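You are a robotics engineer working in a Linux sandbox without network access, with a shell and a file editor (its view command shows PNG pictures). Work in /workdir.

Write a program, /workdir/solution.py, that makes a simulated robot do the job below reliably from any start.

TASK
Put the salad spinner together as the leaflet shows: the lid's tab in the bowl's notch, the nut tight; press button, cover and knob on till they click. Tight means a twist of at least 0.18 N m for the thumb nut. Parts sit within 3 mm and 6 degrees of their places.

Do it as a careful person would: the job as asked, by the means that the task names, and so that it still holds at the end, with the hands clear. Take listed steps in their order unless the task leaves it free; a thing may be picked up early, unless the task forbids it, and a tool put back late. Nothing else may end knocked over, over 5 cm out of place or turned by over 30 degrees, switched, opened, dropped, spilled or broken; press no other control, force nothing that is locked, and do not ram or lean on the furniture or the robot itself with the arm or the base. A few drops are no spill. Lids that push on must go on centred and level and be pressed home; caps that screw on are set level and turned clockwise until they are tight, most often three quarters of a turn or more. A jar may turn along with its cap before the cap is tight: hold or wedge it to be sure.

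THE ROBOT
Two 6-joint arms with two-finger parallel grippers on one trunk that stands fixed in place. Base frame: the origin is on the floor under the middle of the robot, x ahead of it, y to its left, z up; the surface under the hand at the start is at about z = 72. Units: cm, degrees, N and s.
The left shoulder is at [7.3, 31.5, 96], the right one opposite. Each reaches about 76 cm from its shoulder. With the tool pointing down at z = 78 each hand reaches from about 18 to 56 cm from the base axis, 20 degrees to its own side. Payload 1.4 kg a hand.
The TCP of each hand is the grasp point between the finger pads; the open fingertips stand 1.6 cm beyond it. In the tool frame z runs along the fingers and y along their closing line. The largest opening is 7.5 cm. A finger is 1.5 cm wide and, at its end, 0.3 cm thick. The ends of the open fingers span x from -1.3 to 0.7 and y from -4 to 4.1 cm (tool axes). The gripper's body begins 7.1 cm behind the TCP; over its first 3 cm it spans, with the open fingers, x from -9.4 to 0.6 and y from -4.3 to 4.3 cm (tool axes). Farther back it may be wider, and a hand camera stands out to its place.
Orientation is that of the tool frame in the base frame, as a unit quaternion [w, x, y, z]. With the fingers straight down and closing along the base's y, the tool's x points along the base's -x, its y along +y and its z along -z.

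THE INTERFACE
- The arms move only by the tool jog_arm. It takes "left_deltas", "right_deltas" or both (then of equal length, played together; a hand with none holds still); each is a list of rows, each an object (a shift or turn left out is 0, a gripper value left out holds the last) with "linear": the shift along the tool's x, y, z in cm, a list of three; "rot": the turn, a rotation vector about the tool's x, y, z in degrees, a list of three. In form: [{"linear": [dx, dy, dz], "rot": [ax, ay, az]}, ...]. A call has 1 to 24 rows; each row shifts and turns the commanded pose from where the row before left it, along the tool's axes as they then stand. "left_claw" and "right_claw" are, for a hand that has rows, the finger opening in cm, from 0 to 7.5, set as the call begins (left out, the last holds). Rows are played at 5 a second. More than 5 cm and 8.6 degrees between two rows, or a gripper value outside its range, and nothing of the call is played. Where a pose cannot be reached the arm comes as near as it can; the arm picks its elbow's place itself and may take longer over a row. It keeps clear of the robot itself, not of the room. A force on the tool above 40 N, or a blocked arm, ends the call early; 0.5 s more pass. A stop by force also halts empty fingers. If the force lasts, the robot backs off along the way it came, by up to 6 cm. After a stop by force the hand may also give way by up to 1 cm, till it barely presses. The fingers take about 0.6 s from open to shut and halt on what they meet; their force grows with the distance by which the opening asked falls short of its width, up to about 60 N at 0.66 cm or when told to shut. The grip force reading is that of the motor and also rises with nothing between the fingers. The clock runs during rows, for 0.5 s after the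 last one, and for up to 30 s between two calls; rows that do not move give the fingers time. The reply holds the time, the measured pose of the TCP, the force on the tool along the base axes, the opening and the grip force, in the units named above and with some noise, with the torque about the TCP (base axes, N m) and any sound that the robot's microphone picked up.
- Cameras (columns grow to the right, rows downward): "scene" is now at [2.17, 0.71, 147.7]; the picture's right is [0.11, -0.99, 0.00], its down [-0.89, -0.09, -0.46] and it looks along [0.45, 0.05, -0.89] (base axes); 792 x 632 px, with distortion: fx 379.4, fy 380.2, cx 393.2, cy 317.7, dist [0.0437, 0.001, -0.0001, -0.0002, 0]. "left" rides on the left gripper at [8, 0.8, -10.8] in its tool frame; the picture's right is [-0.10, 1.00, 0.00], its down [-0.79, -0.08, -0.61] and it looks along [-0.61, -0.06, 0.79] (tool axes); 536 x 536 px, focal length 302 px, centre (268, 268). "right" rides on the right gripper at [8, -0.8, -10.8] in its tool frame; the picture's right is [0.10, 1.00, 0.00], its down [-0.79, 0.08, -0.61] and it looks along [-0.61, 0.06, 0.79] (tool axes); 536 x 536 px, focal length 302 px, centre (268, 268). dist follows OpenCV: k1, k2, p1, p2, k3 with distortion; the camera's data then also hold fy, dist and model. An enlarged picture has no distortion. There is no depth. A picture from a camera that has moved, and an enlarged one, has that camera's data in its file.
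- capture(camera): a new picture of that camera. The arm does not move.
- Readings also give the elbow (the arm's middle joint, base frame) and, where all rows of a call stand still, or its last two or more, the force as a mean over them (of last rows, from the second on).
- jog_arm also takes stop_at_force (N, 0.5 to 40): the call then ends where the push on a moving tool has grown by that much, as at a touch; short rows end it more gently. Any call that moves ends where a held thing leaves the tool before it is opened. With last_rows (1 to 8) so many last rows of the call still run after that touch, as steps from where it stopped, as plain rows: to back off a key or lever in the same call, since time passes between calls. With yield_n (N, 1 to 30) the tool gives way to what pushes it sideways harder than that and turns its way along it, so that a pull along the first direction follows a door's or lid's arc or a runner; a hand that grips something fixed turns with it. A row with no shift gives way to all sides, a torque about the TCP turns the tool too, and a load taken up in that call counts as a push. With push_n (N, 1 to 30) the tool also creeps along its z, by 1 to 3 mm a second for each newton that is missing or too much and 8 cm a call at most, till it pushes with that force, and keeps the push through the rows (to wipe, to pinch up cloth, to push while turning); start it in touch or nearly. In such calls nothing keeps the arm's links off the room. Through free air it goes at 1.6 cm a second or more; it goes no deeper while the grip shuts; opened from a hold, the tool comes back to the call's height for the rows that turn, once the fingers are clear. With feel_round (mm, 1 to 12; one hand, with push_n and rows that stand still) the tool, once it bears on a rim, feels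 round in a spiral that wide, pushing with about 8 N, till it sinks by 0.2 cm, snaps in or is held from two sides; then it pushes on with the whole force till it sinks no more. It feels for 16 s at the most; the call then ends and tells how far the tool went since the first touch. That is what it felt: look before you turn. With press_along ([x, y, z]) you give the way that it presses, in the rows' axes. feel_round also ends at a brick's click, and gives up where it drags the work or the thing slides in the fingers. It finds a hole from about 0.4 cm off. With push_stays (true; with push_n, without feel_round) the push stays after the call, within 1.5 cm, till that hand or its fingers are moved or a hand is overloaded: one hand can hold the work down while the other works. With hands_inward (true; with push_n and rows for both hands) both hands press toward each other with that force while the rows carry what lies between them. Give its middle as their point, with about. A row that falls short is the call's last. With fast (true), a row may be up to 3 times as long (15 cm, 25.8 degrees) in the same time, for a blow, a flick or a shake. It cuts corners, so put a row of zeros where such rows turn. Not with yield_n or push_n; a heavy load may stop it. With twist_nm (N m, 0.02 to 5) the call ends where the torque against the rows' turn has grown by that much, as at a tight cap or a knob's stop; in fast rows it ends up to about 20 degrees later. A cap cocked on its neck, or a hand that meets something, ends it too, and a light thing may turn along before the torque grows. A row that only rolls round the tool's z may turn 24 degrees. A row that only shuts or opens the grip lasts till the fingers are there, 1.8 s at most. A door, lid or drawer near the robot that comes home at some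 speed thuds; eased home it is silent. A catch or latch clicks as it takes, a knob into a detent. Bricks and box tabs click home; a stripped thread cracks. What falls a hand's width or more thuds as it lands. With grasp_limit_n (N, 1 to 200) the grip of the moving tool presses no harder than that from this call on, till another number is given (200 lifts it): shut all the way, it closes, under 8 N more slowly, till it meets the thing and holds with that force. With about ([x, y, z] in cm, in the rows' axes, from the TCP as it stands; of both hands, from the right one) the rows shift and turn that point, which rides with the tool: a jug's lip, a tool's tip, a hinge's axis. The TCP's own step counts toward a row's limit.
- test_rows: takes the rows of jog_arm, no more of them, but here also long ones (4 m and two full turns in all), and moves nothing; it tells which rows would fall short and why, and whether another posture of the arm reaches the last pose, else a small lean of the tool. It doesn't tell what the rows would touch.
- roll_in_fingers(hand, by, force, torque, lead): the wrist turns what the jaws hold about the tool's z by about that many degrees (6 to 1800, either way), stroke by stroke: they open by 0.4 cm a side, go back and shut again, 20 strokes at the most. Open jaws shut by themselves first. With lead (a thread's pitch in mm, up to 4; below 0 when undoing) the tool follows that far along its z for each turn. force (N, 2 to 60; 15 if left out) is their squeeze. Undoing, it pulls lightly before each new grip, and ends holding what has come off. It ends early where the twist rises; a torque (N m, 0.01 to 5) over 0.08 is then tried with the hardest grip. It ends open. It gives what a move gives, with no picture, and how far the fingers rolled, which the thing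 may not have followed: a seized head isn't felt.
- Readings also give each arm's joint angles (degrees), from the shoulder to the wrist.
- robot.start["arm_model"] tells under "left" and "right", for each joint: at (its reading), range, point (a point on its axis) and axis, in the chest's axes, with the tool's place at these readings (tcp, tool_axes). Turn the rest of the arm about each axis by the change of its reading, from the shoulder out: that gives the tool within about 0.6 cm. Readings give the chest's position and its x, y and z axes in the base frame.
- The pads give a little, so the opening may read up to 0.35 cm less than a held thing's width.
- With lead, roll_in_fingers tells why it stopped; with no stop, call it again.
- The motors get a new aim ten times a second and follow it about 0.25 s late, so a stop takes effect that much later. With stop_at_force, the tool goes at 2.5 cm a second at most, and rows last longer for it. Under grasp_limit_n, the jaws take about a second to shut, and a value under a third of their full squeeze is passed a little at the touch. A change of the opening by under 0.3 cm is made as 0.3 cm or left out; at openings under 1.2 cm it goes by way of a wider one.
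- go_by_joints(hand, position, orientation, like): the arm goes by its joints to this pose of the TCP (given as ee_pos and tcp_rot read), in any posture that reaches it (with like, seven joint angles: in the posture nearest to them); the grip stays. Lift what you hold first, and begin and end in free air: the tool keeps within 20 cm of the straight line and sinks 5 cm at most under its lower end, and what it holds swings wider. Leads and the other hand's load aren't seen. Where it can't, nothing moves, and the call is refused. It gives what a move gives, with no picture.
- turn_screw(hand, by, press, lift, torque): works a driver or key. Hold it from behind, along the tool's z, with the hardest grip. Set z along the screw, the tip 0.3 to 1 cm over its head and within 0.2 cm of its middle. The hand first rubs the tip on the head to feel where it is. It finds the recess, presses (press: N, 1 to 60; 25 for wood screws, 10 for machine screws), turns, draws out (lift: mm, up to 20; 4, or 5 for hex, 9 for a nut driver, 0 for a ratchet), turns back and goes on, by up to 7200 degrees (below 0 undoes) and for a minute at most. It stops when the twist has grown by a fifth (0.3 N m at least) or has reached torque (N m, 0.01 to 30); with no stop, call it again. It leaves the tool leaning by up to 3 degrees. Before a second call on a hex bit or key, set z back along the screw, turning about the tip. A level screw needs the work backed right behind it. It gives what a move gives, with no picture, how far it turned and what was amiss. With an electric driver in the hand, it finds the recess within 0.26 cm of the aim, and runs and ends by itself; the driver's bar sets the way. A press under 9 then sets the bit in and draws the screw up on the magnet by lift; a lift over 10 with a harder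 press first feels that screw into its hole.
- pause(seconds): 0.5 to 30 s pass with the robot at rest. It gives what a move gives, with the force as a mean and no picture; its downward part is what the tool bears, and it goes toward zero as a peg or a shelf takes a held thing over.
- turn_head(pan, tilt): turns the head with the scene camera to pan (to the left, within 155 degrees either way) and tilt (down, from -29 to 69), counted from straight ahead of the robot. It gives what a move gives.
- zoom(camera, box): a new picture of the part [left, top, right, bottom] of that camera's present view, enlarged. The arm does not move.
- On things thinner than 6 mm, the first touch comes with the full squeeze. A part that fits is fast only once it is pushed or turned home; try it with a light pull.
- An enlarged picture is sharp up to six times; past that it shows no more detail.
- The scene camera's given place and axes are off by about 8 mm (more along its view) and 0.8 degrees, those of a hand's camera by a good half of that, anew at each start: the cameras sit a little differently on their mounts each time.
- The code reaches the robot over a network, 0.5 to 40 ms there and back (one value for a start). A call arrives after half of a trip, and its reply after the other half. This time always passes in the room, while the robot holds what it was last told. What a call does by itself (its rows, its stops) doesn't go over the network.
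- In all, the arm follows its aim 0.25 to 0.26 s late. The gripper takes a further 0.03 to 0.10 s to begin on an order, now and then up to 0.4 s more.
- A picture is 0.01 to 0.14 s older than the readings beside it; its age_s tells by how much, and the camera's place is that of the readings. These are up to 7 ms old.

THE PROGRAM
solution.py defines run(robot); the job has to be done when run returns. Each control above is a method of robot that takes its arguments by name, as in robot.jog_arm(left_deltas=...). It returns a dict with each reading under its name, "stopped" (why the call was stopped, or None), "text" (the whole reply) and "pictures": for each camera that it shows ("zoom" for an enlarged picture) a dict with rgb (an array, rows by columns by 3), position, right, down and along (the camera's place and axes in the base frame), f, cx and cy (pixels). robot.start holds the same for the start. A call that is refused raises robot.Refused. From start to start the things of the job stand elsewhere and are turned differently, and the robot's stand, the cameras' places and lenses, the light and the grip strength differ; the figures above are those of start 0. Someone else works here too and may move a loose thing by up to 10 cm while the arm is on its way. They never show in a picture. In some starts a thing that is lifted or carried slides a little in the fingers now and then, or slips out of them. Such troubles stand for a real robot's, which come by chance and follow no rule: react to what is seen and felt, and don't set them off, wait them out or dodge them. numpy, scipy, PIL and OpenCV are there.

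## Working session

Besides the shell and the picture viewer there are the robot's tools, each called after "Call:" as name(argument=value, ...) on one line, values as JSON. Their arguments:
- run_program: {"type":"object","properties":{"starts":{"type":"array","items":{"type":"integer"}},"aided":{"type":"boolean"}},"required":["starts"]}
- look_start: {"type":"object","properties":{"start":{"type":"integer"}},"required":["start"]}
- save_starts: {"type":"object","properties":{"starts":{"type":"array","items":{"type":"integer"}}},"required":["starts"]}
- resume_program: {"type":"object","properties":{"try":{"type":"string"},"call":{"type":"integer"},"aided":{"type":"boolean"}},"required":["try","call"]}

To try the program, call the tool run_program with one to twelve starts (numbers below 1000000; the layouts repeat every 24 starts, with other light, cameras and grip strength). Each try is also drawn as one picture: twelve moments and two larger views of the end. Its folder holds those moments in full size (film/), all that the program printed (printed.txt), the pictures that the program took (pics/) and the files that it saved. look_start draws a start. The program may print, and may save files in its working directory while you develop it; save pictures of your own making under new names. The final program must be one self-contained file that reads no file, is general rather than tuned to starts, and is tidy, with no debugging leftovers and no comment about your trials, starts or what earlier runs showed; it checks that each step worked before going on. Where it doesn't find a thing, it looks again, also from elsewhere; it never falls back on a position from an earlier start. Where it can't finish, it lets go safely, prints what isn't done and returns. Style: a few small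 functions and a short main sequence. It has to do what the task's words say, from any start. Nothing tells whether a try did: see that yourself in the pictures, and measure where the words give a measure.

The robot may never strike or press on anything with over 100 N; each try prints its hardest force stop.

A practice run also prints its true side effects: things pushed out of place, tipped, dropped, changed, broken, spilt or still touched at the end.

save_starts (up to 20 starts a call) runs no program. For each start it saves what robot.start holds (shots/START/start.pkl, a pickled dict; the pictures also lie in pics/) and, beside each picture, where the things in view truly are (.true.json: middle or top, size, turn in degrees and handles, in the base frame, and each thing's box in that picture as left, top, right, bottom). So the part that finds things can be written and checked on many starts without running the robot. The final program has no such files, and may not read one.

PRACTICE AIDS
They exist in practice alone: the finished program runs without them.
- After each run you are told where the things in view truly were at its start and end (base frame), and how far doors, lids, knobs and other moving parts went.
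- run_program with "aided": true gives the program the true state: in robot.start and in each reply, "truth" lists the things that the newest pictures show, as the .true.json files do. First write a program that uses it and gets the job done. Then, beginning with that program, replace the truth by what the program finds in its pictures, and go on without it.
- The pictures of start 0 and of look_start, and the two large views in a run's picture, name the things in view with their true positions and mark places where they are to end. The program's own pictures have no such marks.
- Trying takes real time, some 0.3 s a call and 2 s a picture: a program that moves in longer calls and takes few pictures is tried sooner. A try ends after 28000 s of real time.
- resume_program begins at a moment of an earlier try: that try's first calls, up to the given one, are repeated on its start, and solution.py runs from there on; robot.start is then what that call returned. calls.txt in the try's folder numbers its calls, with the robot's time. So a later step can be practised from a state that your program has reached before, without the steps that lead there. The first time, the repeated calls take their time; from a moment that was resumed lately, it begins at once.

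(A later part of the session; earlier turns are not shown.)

```bash
cd /workdir && cat src/arm.py src/plan.py
```

```text
# ---------------------------------------------------------------- cameras and arms

class Mishap(Exception):
    """A step went wrong and may be tried again."""


class Camera:
    def __init__(self, robot, name, picture):
        self.robot, self.name = robot, name
        self.f, self.centre = picture['f'], np.array([picture['cx'], picture['cy']])
        self.size = np.array(picture['rgb'].shape[1::-1])

    def look(self, place, points, margin):
        """The view from this pose, enlarged on the points with a margin in cm."""
        points = np.reshape(apply(inv(place), points), (-1, 3))
        depth = np.maximum(points[:, 2:], 3)
        uv, pad = points[:, :2] / depth * self.f + self.centre, margin * self.f / depth
        low, high = np.clip((uv - pad).min(0), 0, self.size), np.clip((uv + pad).max(0), 0, self.size)
        half = self.size * np.clip(((high - low) / self.size).max(), 1 / 6, 0.99) / 2
        middle = np.clip((low + high) / 2, half, self.size - half)
        box = [int(round(v)) for v in np.r_[middle - half, middle + half]]
        return View(self.robot.zoom(camera=self.name, box=box)['pictures']['zoom'], place)


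class Head:
    """The scene camera, turned to the table once and for all. Its frame, made level, is the world's."""

    def __init__(self, robot):
        robot.turn_head(pan=0, tilt=57)
        picture = robot.capture(camera='scene')['pictures']['scene']
        self.camera, self.pose = Camera(robot, 'scene', picture), camera_pose(picture)

    def look(self, points, margin):
        return self.camera.look(self.pose, points, margin)


class Arm:
    """One arm. It learns how its joints' readings are off, and by how much friction leaves them behind their aims."""
    JERK = np.array([0.25, 0.15, 0.3, 0.15, 0.12, 0.12])
    STIFFNESS = np.array([80.0, 80.0, 80.0, 10.0, 10.0, 10.0])
    SUBSETS = [np.array([(k >> j) & 1 for j in range(6)], bool) for k in range(1, 64)]

    def __init__(self, robot, side):
        self.robot, self.side = robot, side
        self.camera = Camera(robot, side, robot.start['pictures'][side])
        self.offsets, self.shim, self.learnt = np.zeros(9), np.eye(4), np.zeros((2, 6))
        self.doubt = np.diag(np.square([1.5, 1.0, 1.5, 3.0, 2.5, 2.0, 1.5, 1.5, 0.6]))
        self.load, self.held, self.clarity, self.clicked = None, None, 0.0, False
        self.read(robot.start)
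        self.aim = self.pose
        self.lens = inv(self.pose) @ camera_pose(robot.start['pictures'][side])

    # ------------------------------------------------------------ where it is

    def place(self, q):
        return self.shim @ pose(self.offsets[6:]) @ forward(self.side, q + self.offsets[:6])

    def joints(self, T):
        return inverse(self.side, pose(-self.offsets[6:]) @ inv(self.shim) @ T) - self.offsets[:6]

    def radial(self):
        """Turns the arm's axes (outward, sideways, up) into those of the base."""
        return rot([0, 0, self.q[0]])

    def jacobian(self, point=(0, 0, 0), q=None):
        """Shift of a tool point, and turn, per degree of each joint, in the arm's axes."""
        q = self.q if q is None else q
        slopes = np.array([twist(self.place(q), self.place(q + 0.1 * e), point) * 10 for e in np.eye(6)])
        return (slopes.reshape(6, 2, 3) @ rot([0, 0, q[0]])).reshape(6, 6).T

    def error(self, target, point=(0, 0, 0)):
        """The way to the target for a tool point, in the arm's axes."""
        return (twist(self.pose, target, point).reshape(2, 3) @ self.radial()).ravel()

    def read(self, reply):
        """The joint angles are rounded; the reading of the tool's position refines them."""
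        a, s = reply[self.side + '_joint angles'], SIDE[self.side]
        q = np.array([-s * a[0], a[1], a[3] - 90, a[4] - 90, s * (a[5] - 90), s * a[6]])
        p = forward(self.side, q)[:3, 3]
        J = np.array([forward(self.side, q + 0.1 * e)[:3, 3] - p for e in np.eye(6)]).T * 10
        self.q = q + J.T @ np.linalg.solve(J @ J.T + 0.1 * np.eye(3), reply[self.side + '_ee_pos'] - p)
        self.pose = self.place(self.q)
        self.opening = reply[self.side + '_grip_width']
        self.clicked |= 'snap' in reply.get('heard', '')

    def learn(self, seen, known):
        """Correct the offsets from a thing of known pose as the hand camera shows it; its turn about the upright is left out."""
        relative = inv(self.pose) @ seen
        self.unpin()
        seen = self.pose @ relative
        J = np.c_[np.kron(np.eye(2), self.radial()) @ self.jacobian(relative[:3, 3]), np.eye(6)[:, :3]][:5]
        error = np.r_[known[:3, 3] - seen[:3, 3], np.degrees(np.cross(seen[:3, 2], known[:3, 2]))[:2]]
        self.doubt += np.diag(np.square([0.15] * 6 + [0.05] * 3))
        gain = self.doubt @ J.T @ np.linalg.inv(J @ self.doubt @ J.T + np.diag(np.square([0.1, 0.1, 0.1, 0.2, 0.2])))
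        self.offsets += gain @ error
        self.doubt -= gain @ J @ self.doubt
        self.pose = self.place(self.q)
        self.pin(self.pose @ relative, known @ turn(z=yaw_of(inv(known) @ self.pose @ relative)))
        dbg('   learn', self.side, 'error', error, 'offsets', self.offsets)

    def pin(self, seen, known):
        """Shift the arm's idea of its pose so that, hereabouts, what it sees agrees with what is known."""
        self.shim = known @ inv(seen) @ self.shim
        self.pose = self.place(self.q)

    def unpin(self):
        self.pin(self.shim, np.eye(4))

    def look(self, points, margin):
        return self.camera.look(self.pose @ self.lens, points, margin)

    def blocker(self, margin=0.08):
        return hand_shape(self.opening, margin), self.pose

    # ------------------------------------------------------------ orders to the motors

    def finish(self, reply):
        self.read(reply)
        dbg_reply(self, reply)
        if reply['stopped']:
            self.aim = forward(self.side, self.q)
            raise Mishap('the %s arm %s' % (self.side, reply['stopped']))

    def send(self, q):
        """Aim the joints at these angles in one hop."""
        q, s = np.clip(q, LOW, HIGH), SIDE[self.side]
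        T = forward(self.side, q)
        reply = self.robot.go_by_joints(hand=self.side, position=T[:3, 3].tolist(),
                                        orientation=np.roll(Rotation.from_matrix(T[:3, :3]).as_quat(), 1).tolist(),
                                        like=np.array([-s * q[0], q[1], 0, q[2] + 90, q[3] + 90, s * q[4] + 90, s * q[5]]).tolist())
        self.aim = T
        self.finish(reply)

    def play(self, aims):
        """Pass smoothly through the joint aims."""
        rows = []
        for q in aims:
            T = forward(self.side, q)
            step = inv(self.aim) @ T
            shift, spin = step[:3, 3], rotvec(step)
            n = int(max(np.linalg.norm(shift) / 4.5, np.linalg.norm(spin) / 8)) + 1
            rows += [{'linear': (rot(-spin * k / n) @ shift / n).tolist(), 'rot': (spin / n).tolist()} for k in range(n)]
            self.aim = T
        for k in range(0, len(rows), 24):
            self.finish(self.robot.jog_arm(**{self.side + '_deltas': rows[k:k + 24]}))

    def grip(self, opening, force=40):
        orders = {self.side + '_deltas': [{'linear': [0, 0, 0]}] * (4 if opening else 7), self.side + '_claw': float(min(opening, 7.5))}
        self.finish(self.robot.jog_arm(grasp_limit_n=force, **orders))

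    # ------------------------------------------------------------ moving against friction

    def lags(self, q=None):
        """How far rising and falling joints stay behind their aims."""
        shoulder = max((self.q if q is None else q)[1], 0)
        return self.learnt + [[0.3, 0.55 + 0.02 * shoulder, 0.85, 1.1, 0.9, 0.8], [-0.3, -0.95 - 0.027 * shoulder, -1.15, -1.15, -0.9, -0.8]]

    def lead(self, motion, q=None):
        """The lag to expect in joints that move by this much; a joint at rest is aimed at mid-play."""
        rising, falling = self.lags(q)
        return (rising + falling) / 2 + np.clip(motion / 0.03, -1, 1) * (rising - falling) / 2

    def note_lag(self, aim, motion, went):
        """Learn from where the joints came to rest: one that did not stir needs more."""
        stuck = went * np.sign(motion) < 0.04
        for way, known, learnt in zip((1, -1), self.lags(), self.learnt):
            excess = aim - self.q - known
            learnt += np.where(stuck, way * np.clip(way * excess + 0.06, 0.06, 0.3), np.clip(0.5 * excess, -0.6, 0.6)) * (way * motion > 0.02)
        self.learnt = np.clip(self.learnt, -1.5, 1.5)

    def relax(self):
        self.send(self.q + self.lead(np.zeros(6)))

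    def step(self, motion, free=True):
        """Move the joints by a little. Their lag is learnt only in free air."""
        before, aim = self.q, self.q + motion + self.lead(motion)
        self.send(aim)
        if free:
            self.note_lag(aim, motion, self.q - before)
        dbg('      step', motion, 'went', self.q - before, 'lag', aim - self.q, level=2)

    def nudge(self, target, tolerance, point=(0, 0, 0), free=True):
        """One step toward the target by the steadiest joints that will do. Gives whether any was worth while."""
        error, J = self.error(target, point) / tolerance, self.jacobian(point) / np.reshape(tolerance, (6, 1))
        choices = []
        for use in self.SUBSETS:
            motion = np.zeros(6)
            motion[use] = np.linalg.solve(J[:, use].T @ J[:, use] + 0.02 * np.eye(use.sum()), J[:, use].T @ error)
            choices.append((np.sum((J @ motion - error) ** 2) + np.sum((J * self.JERK * use) ** 2), motion))
        cost, motion = min(choices, key=first)
        if cost < error @ error - 0.3:
            self.step(motion, free)
        return cost < error @ error - 0.3

    def settle(self, target, tolerance, point=(0, 0, 0), tries=6):
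        """Bring a tool point within the tolerance (arm's axes) of the target."""
        for _ in range(tries):
            if np.any(np.abs(self.error(target, point)) > tolerance):
                self.nudge(target, tolerance, point)

    def slide(self, target, point=(0, 0, 0), free=True):
        """To the target along a straight line, piece by piece."""
        start, way = self.pose, twist(self.pose, target, point)
        n = int(np.linalg.norm(way[:3]) / 1.5) + 1
        for k in range(1, n + 1):
            self.nudge(nudged(start, way * k / n, apply(start, point)), (0.1, 0.1, 0.2, 1.5, 1.5, 1.5), point, free)

    def touch_down(self, target):
        """Straight down toward the target, till something bears the load."""
        reach = 0.6
        while reach < 1.3 and self.pose[2, 3] > target[2, 3]:
            height = self.pose[2, 3]
            self.nudge(rise(height - reach - target[2, 3]) @ target, (0.2, 0.2, 0.1, 2, 2, 2), free=False)
            reach = 0.6 if height - self.pose[2, 3] > 0.25 else reach + 0.4

    def lifted(self, q, point, height, outward=0.0):
        """The joint angles that raise a tool point by the shoulder and the wrist's pitch alone."""
        goal = apply(self.place(q), point) + rot([0, 0, q[0]]) @ [outward, 0, height]
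        for _ in range(3):
            way = (goal - apply(self.place(q), point)) @ rot([0, 0, q[0]])
            q = q + np.eye(6)[:, [1, 3]] @ np.linalg.solve(self.jacobian(point, q)[np.ix_([0, 2], [1, 3])], way[[0, 2]])
        return q

    def peck(self, gap, depth, point, sweep=True):
        """Down by the shoulder alone, whose arc is sure. If held up past the gap, sweep outward."""
        start, aim = apply(self.pose, point)[2], self.q + self.lead(np.eye(6)[1])
        rising, falling = self.lags()
        aim[1] += 0.5 * gap
        for _ in range(7):
            aim[1] += 0.3
            self.send(aim)
            sunk = start - apply(self.pose, point)[2]
            dbg('      peck', sunk, 'lag', aim - self.q, level=2)
            if sunk > depth:
                break
            if sweep and sunk > gap - 0.15 and aim[1] - self.q[1] > rising[1] + 0.45:
                aim[3] = min(aim[3], self.q[3] + falling[3]) - 0.25

    def push(self, rest, force, point):
        """Aim the joints from their rest angles so far that a tool point bears down with the force."""
        levers = -self.jacobian(point)[2] * np.degrees(0.01)
        self.send(rest + self.lead(levers * force * [0, 1, 1, 1, 0, 0]) + np.degrees(levers * force / self.STIFFNESS))

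    def go(self, *targets):
        """Through the poses in turn, by joint steps of some 3 cm."""
        q, aims, motion = self.q, [], np.zeros(6)
        for T in targets:
            goal = np.clip(self.joints(T), LOW, HIGH)
            way = twist(self.place(q), self.place(goal))
            length = max(np.linalg.norm(way[:3]), np.linalg.norm(way[3:]) / 2.2)
            if length > 0.05:
                n, motion = int(length / 3) + 2, goal - q
                shares = (1 - np.cos(np.arange(1, n + 1) * np.pi / n)) / 4 + np.arange(1, n + 1) / n / 2
                aims += [q + motion * share + self.lead(motion, q + motion * share) for share in shares]
                q = goal
        if aims:
            self.play(aims[:-1])
            self.send(aims[-1])
            self.learnt = self.learnt * 0.5
            motion = motion * (np.abs(motion) > 1.5)
            self.note_lag(aims[-1], motion, motion)


# ---------------------------------------------------------------- choosing how to take a part

def solids(things):
    """Each loft of the (shape, pose, wall) things as a box with round corners; with a wall, as a tube."""
    frames, sizes = [], []
    for shape, T, wall in things:
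        for points in (piece.reshape(-1, 3) for piece in shape.lofts):
            middle, half = (points.max(0) + points.min(0)) / 2, np.ptp(points, axis=0) / 2
            corner = (half[:2].sum() - np.abs(points - middle)[:, :2].sum(1).max()) / (2 - np.sqrt(2))
            frames.append(inv(T @ pose(middle)))
            sizes.append([*half, min(corner, *half[:2]), wall or 99])
    return np.array(frames), np.array(sizes)


@functools.cache
def hand_points(opening):
    """Points on the hand and on its camera's line of sight, each with the room it needs."""
    shares = np.r_[0:2:0.2, 2:3.01:0.125]
    rings = np.array([np.interp(shares, range(4), column) for column in FINGER.reshape(4, -1).T]).T.reshape(-1, 4, 3)
    one = np.concatenate([rings[:, a] + (rings[:, b] - rings[:, a]) * s for a, b in ((0, 1), (3, 2)) for s in np.linspace(0, 1, 4)])
    one = np.c_[one + [0, opening / 2, 0], 0.1 + 0.1 * np.maximum(-one[:, 2], 0)]
    body = [[x, y, z, 1.5] for x in (-9.4, -6, -2.7, 0.6) for y in (-4.3, -1.5, 1.5, 4.3) for z in (-7.5, -11, -15)]
    camera = [[8.5, 0, -11.4, 3.1], [4, 0, -10.5, 2.0], *([8 * s, 0, -10.8 * s, 0.2] for s in (0.35, 0.5, 0.65, 0.8))]
    return np.concatenate([one, one * [1, -1, 1, 1], body, camera])


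def room(T, hand, obstacles, floor):
    """How far the hand, in this pose, stays clear of the obstacles and of the floor."""
    points, need = apply(T, hand[:, :3]), hand[:, 3]
    frames, sizes = obstacles
    near = np.linalg.norm(frames[:, :3] @ T[:, 3], axis=1) < np.linalg.norm(sizes[:, :3], axis=1) + 20
    frames, sizes = frames[near], sizes[near, None]
    d = np.abs(points @ frames[:, :3, :3].transpose(0, 2, 1) + frames[:, None, :3, 3]) - sizes[..., :3]
    flat = d[..., :2] + sizes[..., 3:4]
    side = np.linalg.norm(np.maximum(flat, 0), axis=2) + np.minimum(flat.max(2), 0) - sizes[..., 3]
    side = np.maximum(side, -side - sizes[..., 4])
    distance = np.hypot(np.maximum(side, 0), np.maximum(d[..., 2], 0)) + np.minimum(np.maximum(side, d[..., 2]), 0)
    ground = points[:, 2] - np.where(need > 1.4, BOARD, floor)
    return (np.minimum(distance.min(0, initial=99), ground) - need).min()


def awkwardness(arm, T):
    """What it costs to hold the tool in these poses; endless near the joints' limits."""
    q, slope = arm.joints(T), T[..., 2, 2]
    cost = (q[..., 4] / 45) ** 2 + (q[..., 5] / 65) ** 2 + (np.maximum(-30 - q[..., 2], 0) / 16) ** 2 + 9 * np.maximum(0.8 + slope, 0) ** 2
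    return np.where(((q > LOW + 6) & (q < HIGH - 6)).all(-1) & (slope < -0.3), cost, np.inf)


def cheapest(costs, limit):
    """The indices of the costs under the limit, cheapest first."""
    under = np.nonzero(costs < limit)
    return np.transpose(under)[np.argsort(costs[under])]


def free_spots(view, part, others):
    """For either side and the middle, a place near the robot where the table looks bare and even."""
    spots, reach = [], part.shape.radius + 1.5
    disc = np.concatenate([np.c_[circle(r, 30), np.zeros(30)] for r in np.linspace(0.3, reach, 8)])
    for wish in ((35, 25), (35, 0), (35, -25)):
        places = np.mgrid[-5:13:1.5, -13:13.1:1.5, :1].reshape(3, -1).T + [*wish, BOARD]
        colours = np.log(view.sample(view.project(places[:, None] + disc)[0]) + 10)
        colours -= 0.7 * colours.mean(2, keepdims=True)
        uneven = np.linalg.norm(colours - np.median(colours, axis=1, keepdims=True), axis=2).max(1)
        gaps = np.min([np.linalg.norm((places - apply(other.pose, other.shape.middle))[:, :2], axis=1) - other.shape.radius for other in others], axis=0)
        costs = 30 * np.maximum(uneven - 0.1, 0) + np.linalg.norm(places[:, :2] - wish, axis=1) / 8 + np.maximum(reach + 5 - gaps, 0) / 2
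        spots.append((costs.min(), places[costs.argmin()]))
    return [spot for cost, spot in spots if cost < max(3, min(spots, key=first)[0] + 0.5)]


class Move:
    """A way to take a part from its start to a goal: to its seat if it goes home, else to a spot on the table."""

    def __init__(self, cost, arm, grip, width, start, goal, home):
        self.cost, self.arm, self.grip, self.width = cost, arm, grip, width
        self.start, self.goal, self.home = start, goal, home

    def gripping(self):
        return max(self.width - 0.6, 0.1) < self.arm.opening < self.width + 0.6


class Planner:
    """Chooses the least awkward way to move a part, with room for the hand at both ends."""

    def __init__(self, arms, part, seats, obstacles):
        self.arms, self.part, self.seats, self.obstacles = arms, part, np.array(seats), obstacles
        self.grips, self.widths, self.ranks = part.grips
        self.around, self.known = solids(obstacles), {}
        self.seating = 1.6 * self.holding(self.seats[:, None] @ self.grips)

    def holding(self, poses):
        return np.array([awkwardness(arm, poses) for arm in self.arms])

    def squeeze(self, T, opening, things, floor):
        """What it costs that the hand has little room."""
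        gap = room(T, hand_points(min(opening, 7.5)), things, floor)
        return np.inf if gap < 0 else 3 * max(0.15 - gap, 0)

    def taking(self, start):
        """The squeeze, by grip, of taking the part from this pose."""
        things = solids(self.obstacles + [(self.part.shape, start, None)] * (self.part.name != 'basket'))
        on_edge = min(abs(tilt(start) - flat) for flat in (0, 180, *self.part.lying)) > 4
        floor = apply(start, self.part.shape.points)[:, 2].min() + 0.6 * on_edge
        return lambda k: self.squeeze(start @ self.grips[k], self.widths[k] + 1.4, things, floor)

    def leaving(self, a, k):
        """The cost of the best seat for this arm and grip, and that seat."""
        best = np.inf, None
        for s, in cheapest(self.seating[a, :, k], self.seating[a, :, k].min() + 1):
            T = rise(self.part.drop) @ self.seats[s] @ self.grips[k]
            key = (np.round(T, 2) + 0.0).tobytes(), self.widths[k]
                self.known[key] = 0 if self.part.name == 'basket' else self.squeeze(T, self.widths[k] + 0.7, self.around, TABLE)
            best = min(best, (self.seating[a, s, k] + self.known[key], self.seats[s]), key=first)
        return best

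    def direct(self, start, limit=np.inf):
        """The best move from the start to a seat, or None if it would cost more than the limit."""
        costs, taking, best = self.holding(start @ self.grips) + self.ranks, self.taking(start), None
        bounds = costs + self.seating.min(1)
        for a, k in cheapest(bounds, limit):
            if bounds[a, k] >= limit:
                break
            cost, seat = self.leaving(a, k)
            if cost + costs[a, k] < limit and (cost := cost + costs[a, k] + taking(k)) < limit:
                limit, best = cost, Move(cost, self.arms[a], self.grips[k], self.widths[k], start, seat, True)
        return best

    def detour(self, start, spots, limit):
        """The best move to one of the spots, counting what is left to do from there."""
        part, taking, best, seen = self.part, self.taking(start), None, set()
        costs = self.holding(start @ self.grips) + self.ranks
        for k in np.nonzero(costs.min(0) < limit)[0]:
            costs[:, k] += taking(k)
        usable = np.nonzero(costs.min(0) < limit)[0]
        hands = np.array([hand_pose(spot + 2 * UP, heading, lean) for spot in spots for heading in ROUND for lean in range(-50, 51, 10)])
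        turns = hands[:, None, :3, :3] @ self.grips[usable, :3, :3].transpose(0, 2, 1)
        tilts = np.degrees(np.arccos(np.clip(turns[..., 2, 2], -1, 1)))
        rests = np.where(tilts < 45, 0, part.lying[0] if part.lying and part.period < 360 else 0)
        slack = abs(tilts - np.where(rests, 85, 0))
        bounds = costs[:, None, usable] + self.holding(hands)[..., None] + 1.5 + np.where(slack < 21, (slack / 14) ** 2, np.inf)
        headings = np.degrees(np.where(rests, np.arctan2(turns[..., 1, 2], turns[..., 0, 2]), np.arctan2(turns[..., 1, 0], turns[..., 0, 0])))
        kinds = np.round(headings % np.where(rests, 360, part.period or 1) / 20)
        for a, h, u in cheapest(bounds, limit):
            kind, k = (*hands[h, :2, 3], rests[h, u], kinds[h, u]), usable[u]
            if bounds[a, h, u] >= limit or kind in seen:
                continue
            goal = resting(part, pose(R=turns[h, u]), *hands[h, :2, 3], BOARD)
            cost = bounds[a, h, u] + self.squeeze(goal @ self.grips[k], self.widths[k] + 1.2, self.around, BOARD)
            if cost < limit:
                seen.add(kind)
                settled = pose(R=rot(unit(np.cross(UP, goal[:3, 2])) * (rests[h, u] - tilts[h, u]))) @ goal
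                later = self.direct(resting(part, settled, *hands[h, :2, 3], BOARD), min(limit - cost, 7))
                cost += later.cost if later else 7 + rests[h, u] / 60
            if cost < limit:
                limit, best = cost, Move(cost, self.arms[a], self.grips[k], self.widths[k], start, goal, False)
        return best
```

```bash
cd /workdir && cat src/parts.py src/models.py
```

```text
TABLE, BOARD = 72.0, 72.8
# Windows of hue, saturation and brightness (as a multiple of the picture's median).
COLOURS = {'white': ((-99, 199), (-1, 55), (1.12, 9)), 'black': ((-99, 199), (-1, 100), (0, 0.58)),
           'green': ((35, 68), (100, 999), (0.3, 9)), 'yellow': ((17.5, 30), (165, 999), (0.4, 9)),
           'orange': ((7, 16.5), (172, 999), (0.5, 9)), 'red': ((-8, 6), (140, 999), (0.4, 9))}
SPOKES = {'drive plate': 8, 'small gear': 12, 'large gear': 24}
# Turns after which a part looks nearly, but not quite, the same.
TWINS = {'drive plate': (0, 45), 'lid': (0, -8, 8), 'small gear': (0, 30, 60), 'large gear': range(0, 90, 15), 'cover': (0, 180)}
ROUND = range(0, 360, 15)


class Part:
    """What is known of a part.

    blob: core radius, outer radius and height of its patch of colour; period: the turn that leaves it unchanged (0 if round);
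    leaning, lying: the tilts at which it may be found on an edge or on its side;
    holds: (point where the fingertips may cross it, headings of the hand, width), best first;
    mate, seat: the part that carries it, and its origin in that part's frame;
    gates: heights over the seat where it must be centred, and how well;
    drop: how far over the seat it may be let go."""

    def __init__(self, name, colour=None, blob=None, period=0, leaning=(), lying=(), holds=(), mate=None, seat=None, gates=(), drop=0.1, play=0):
        self.name, self.shape, self.colour, self.blob = name, SHAPES[name], colour, blob
        self.period, self.leaning, self.lying = period, leaning, lying
        self.mate, self.seat, self.gates, self.drop, self.play = mate, seat, gates, drop, play
        self.big = self.shape.radius > 6
        self.pose, self.placed = None, False
        grips = [(pose(point) @ hand_pose((0, 0, 0), heading, lean) @ pose([-0.2, 0, np.interp(abs(lean), (45, 65, 115, 135), (0, 0.55, 0.55, 0.1)) - 1.44]),
                  width, 0.6 * rank) for rank, (points, headings, width) in enumerate(holds)
                 for point, heading in zip(np.broadcast_to(points, (len(headings), 3)), headings) for lean in range(-180, 180, 5)]
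        if name == 'knob':
            grips += [(pose(self.shape.middle) @ turn(z=spin) @ turn(x=side) @ hand_pose((0, 0, 1), 0, 0), 3.3, 0.6)
                      for spin in range(0, 360, 10) for side in (90, -90)]
        self.grips = [np.array(column) for column in zip(*grips)]

    def attitudes(self):
        """The ways it may be turned as it lies about."""
        spins = np.arange(3) * 120 / SPOKES[self.name] if self.name in SPOKES else np.arange(0, self.period or 1, 15)
        flat = [turn(y=angle) @ turn(z=spin) for angle in ([0] if self.big else [0, 180]) for spin in spins]
        leaning = [turn(z=a) @ turn(y=angle) @ turn(z=spin - a) for angle in self.leaning
                   for a in range(0, 360, 60 if angle < 25 else 30) for spin in spins]
        lying = [turn(z=a) @ turn(y=angle) @ turn(z=spin) for angle in self.lying
                 for a in range(0, 360, 30) for spin in (spins if self.period < 360 else (0, 90, 180, 270))]
        return flat + leaning + lying

    def odds(self, T):
        """Parts mostly stand upright."""
        return 1.0 if tilt(T) < 4 or self.name == 'knob' else 0.85 if self.name == 'crank' and tilt(T) > 40 else 0.96


def make_parts():
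    """The parts in the leaflet's order."""
    rim = [[apply(turn(z=a), (0, y, z)) for a in ROUND for y in (8.22, -8.22)] for z in (6.45, 6.7)]
    parts = [
        Part('bowl'),
        Part('basket', 'green', (7.0, 15.0, 4.0), holds=[(points, np.repeat(ROUND, 2), 0.46) for points in rim],
             mate='bowl', seat=(0, 0, 0.9), gates=[(9.0, 0.5), (1.9, 0.15)], drop=1.3),
        Part('drive plate', 'white', (7.0, 13.0, 1.7), 90,
             holds=[((0, 0, 1.0), ROUND, 1.54), ((0, 0, 1.7), ROUND, 1.54), ((0, 0, 2.9), ROUND, 0.8)],
             mate='bowl', seat=(0, 0, 8.72), gates=[(2.3, 0.25), (0.8, 0.12)], drop=0.2),
        Part('lid', 'white', (8.0, 14.0, 1.8), 360,
             holds=[((*AXLE, 2.0), ROUND, 0.76), ((*AXLE, 3.2), ROUND, 0.76), ((*BOSS, 0.5), ROUND, 3.0)],
             mate='bowl', seat=(0, 0, 10.29), gates=[(3.0, 0.25), (0.8, 0.12)], drop=0.2),
        Part('bush', 'black', (1.7, 3.5, 1.2), 0, (20, 40), (90,), [((0, 0, 0.7), ROUND, 3.2), ((0, 0, 0.95), ROUND, 3.2)],
             mate='lid', seat=(0, 0, -0.6), gates=[(3.05, 0.12), (1.65, 0.1)], drop=0.3),
        Part('small gear', 'yellow', (1.3, 3.0, 1.2), 90, (20, 38), (90, 70, 112),
             [((0, 0, 0.42), ROUND, 2.6), ((0, 0, 0.6), ROUND, 2.6), ((0, 0, 1.15), ROUND, 1.76)],
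             mate='drive plate', seat=(0, 0, 2.45), gates=[(1.55, 0.04)], drop=0.3, play=10),
        Part('large gear', 'orange', (2.5, 5.0, 1.5), 90, (17,), (120,), [((0, 0, 1.4), ROUND, 2.04), ((0, 0, 1.9), ROUND, 2.04)],
             mate='lid', seat=(*AXLE, 0.85), gates=[(4.63, 0.06), (1.1, 0.1)], drop=0.2, play=3),
        Part('button', 'red', (1.6, 3.5, 1.6), 0, (30, 100), (73,), [((0, 0, 1.85), ROUND, 2.8)],
             mate='lid', seat=(*BOSS, 0.02), gates=[(1.38, 0.1)], drop=0.3),
        Part('cover', 'green', (4.0, 8.0, 2.5), 360, (9,), (90,), [((0, 0, 1.5), (0, 180), 5.8), ((0, 0, 2.1), (0, 180), 5.8)],
             mate='lid', seat=(AXLE[0] - 1.41, 0, 0), gates=[(5.5, 0.4), (2.6, 0.2), (1.75, 0.07)], drop=0.3),
        Part('crank', 'white', (2.2, 6.0, 1.2), 360, (18,), (90, 163), [((*PIN, 1.2), ROUND, 0.8), ((*PIN, 1.5), ROUND, 0.8), ((0.6, 0, 0.45), (0, 180), 2.8)],
             mate='large gear', seat=(0, 0, 2.6), gates=[(2.05, 0.15), (0.9, 0.04)], drop=0.05, play=6),
        Part('nut', 'black', (1.5, 3.5, 1.2), 0, (18, 35), (90,), [((0, 0, 0.45), ROUND, 2.6), ((0, 0, 0.7), ROUND, 2.6)],
             mate='lid', seat=(*AXLE, 4.37), gates=[(1.15, 0.06)], drop=0.8),
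        Part('knob', 'green', (1.6, 3.8, 1.7), 0, (60, 110), (86,), [((0, 0, 1.2), ROUND, 2.4), ((0, 0, 1.8), ROUND, 2.4)],
             mate='crank', seat=(*PIN, 0.9), gates=[(1.7, 0.08)], drop=0.6)]
    return {part.name: part for part in parts}


# ---------------------------------------------------------------- the parts, in cm

FINGER = np.array([[[-8.5, 0.18, -7.0], [0.82, 0.18, -7.0], [0.82, 3.0, -7.0], [-8.5, 2.6, -7.0]],
                   [[-4.5, 0.18, -3.0], [0.82, 0.18, -3.5], [0.82, 1.43, -3.5], [-4.5, 1.06, -3.0]],
                   [[-1.59, 0.0, 0.3], [0.79, 0.0, -1.45], [0.79, 0.61, -1.45], [-1.59, 0.35, 0.3]],
                   [[-0.48, 0.0, 1.43], [0.57, 0.0, 1.44], [0.57, 0.27, 1.44], [-0.48, 0.27, 1.43]]])


def fingertips(opening):
    """The ends of both fingers in the tool frame, as the hand camera sees them."""
    one = FINGER[1:] + [0, opening / 2, 0]
    shape = Shape(one, one[:, ::-1] * [1, -1, 1])
    root = (shape.ends[:, :, 2] < -2.9).all(1)
    shape.normals[root], shape.sharp[root] = 0, False
    return shape


def hand_shape(opening, margin):
    """Fingers, body and camera of a hand, for what they hide."""
    one = FINGER + [0, opening / 2, 0] + margin * np.array([[-1, -1, 1], [1, -1, 1], [1, 1, 1], [-1, 1, 1]])
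    return Shape(one, one[:, ::-1] * [1, -1, 1], prism(oblong(10, 9), -26, -7.1, at=(-4.4, 0)))


def crank_outline():
    arc = circle(0.7, 24)
    half = np.concatenate([[5.9, 0.27] + arc[:7], [[1.4, 1.4]], [-0.7, 0.7] + arc[6:13]])
    return np.concatenate([half, half[::-1] * [1, -1]])


def plug(outline, z, at=(0, 0), depth=0.2):
    """The mouth of a hole at this height."""
    return prism(outline, *sorted((z - depth, z)), at=at)


AXLE, BOSS, PIN = (3.456, 0), (-6.0, 0), (5.5, 0)
SHAFT = [lathe((0.77, 0), (0.77, 2.45), (0.62, 2.6)), prism(oblong(0.79, 0.79), 2.6, 4.0)]
SHAPES = {
    'bowl': Shape(lathe((8.03, 0), (8.03, 0.37), (9.49, 9.93), (7.6, 1.8), (7.1, 0.9), (6.2, 0.45), (0.01, 0.4), n=72),
                  lathe((1.4, 0.55), (1.4, 1.05)), lathe((0.5, 1.05), (0.5, 2.35), (0.1, 2.75), n=24),
                  np.array([[[-1.27, y, 8.97], [0, y, 7.34], [1.27, y, 8.97]] for y in (-9.43, -9.46)])),
    'basket': Shape(lathe((7.06, 0), (8.25, 6.52), (8.45, 6.52), (8.45, 7.39), (7.99, 7.39), (7.99, 6.52), (6.7, 1.8),
                          (6.3, 0.9), (5.5, 0.3), (0.01, 0.1), n=72), lathe((1.3, 0.3), (1.3, 1.08)), plug(circle(0.56), 1.08)),
    'drive plate': Shape(lathe((8.45, -0.3), (8.45, 0), n=72), *SHAFT,
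                         *[apply(turn(z=45 * k), prism(oblong(6.58, 0.16), 0, 0.13, at=(4.49, 0))) for k in range(8)]),
    'lid': Shape(lathe((9.7, -0.4), (9.7, 0), n=72), plug(circle(1.22), 0), lathe((0.9, 0), (0.9, 0.85), at=AXLE),
                 lathe((0.38, 0.85), (0.38, 5.38), (0.29, 5.48), at=AXLE, n=24),
                 lathe((1.5, 0), (1.5, 1.4), at=BOSS), plug(circle(1.2), 1.4, BOSS),
                 *[prism(oblong(2.36, 0.2), 0, 0.32, at=(x, y)) for x in (-0.4, 4.23) for y in (-3.11, 3.11)],
                 prism(oblong(2.0, 1.15), -0.8, 0, at=(0, -9.5))),
    'bush': Shape(lathe((1.15, 0), (1.15, 0.6)), lathe((1.6, 0.6), (1.6, 1.4)), plug(circle(0.853), 1.4),
                  plug(circle(0.853), 0, depth=-0.2)),
    'small gear': Shape(prism(cog(12, [(0.88, 0.155), (1.12, 0.125), (1.323, 0.054)]), 0, 0.9), lathe((0.88, 0.9), (0.88, 1.7)),
                        plug(oblong(0.886, 0.886), 1.7), plug(oblong(0.886, 0.886), 0, depth=-0.2)),
    'large gear': Shape(prism(cog(24, [(1.997, 0.154), (2.25, 0.124), (2.443, 0.053)], 7.5), 0, 0.9), lathe((1.02, 0.9), (1.02, 2.6)),
                        prism(oblong(1.4, 1.4), 2.6, 3.5), plug(circle(0.443, 24), 3.5), plug(circle(0.443, 24), 0, depth=-0.2)),
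    'button': Shape(lathe((0.85, 0), (1.0, 0.15), (1.0, 1.42)), lathe((1.4, 1.42), (1.4, 2.31), (0.7, 2.48), (0.01, 2.5))),
    'cover': Shape(loft((oblong(8.7, 5.8, 1.13), 0), (oblong(8.7, 5.8, 1.13), 2.9), (oblong(8.1, 5.2, 0.83), 3.2)),
                   plug(circle(1.12), 3.2, (1.41, 0)), plug(oblong(8.2, 5.3, 0.88), 0, depth=-0.2)),
    'crank': Shape(prism(crank_outline(), 0, 0.9), plug(oblong(1.5, 1.5), 0.9), plug(oblong(1.5, 1.5), 0, depth=-0.2),
                   lathe((0.4, 0.9), (0.4, 2.48), (0.28, 2.6), at=PIN, n=24)),
    'nut': Shape(lathe((1.31, 0), (1.31, 1.2), (1.11, 1.5)), plug(circle(0.45, 24), 0, depth=-0.2)),
    'knob': Shape(lathe((1.09, 0), (1.09, 1.8), (1.245, 2.6), (1.095, 3.1), (0.57, 3.3)), plug(circle(0.55, 24), 0, depth=-0.2)),
}
```

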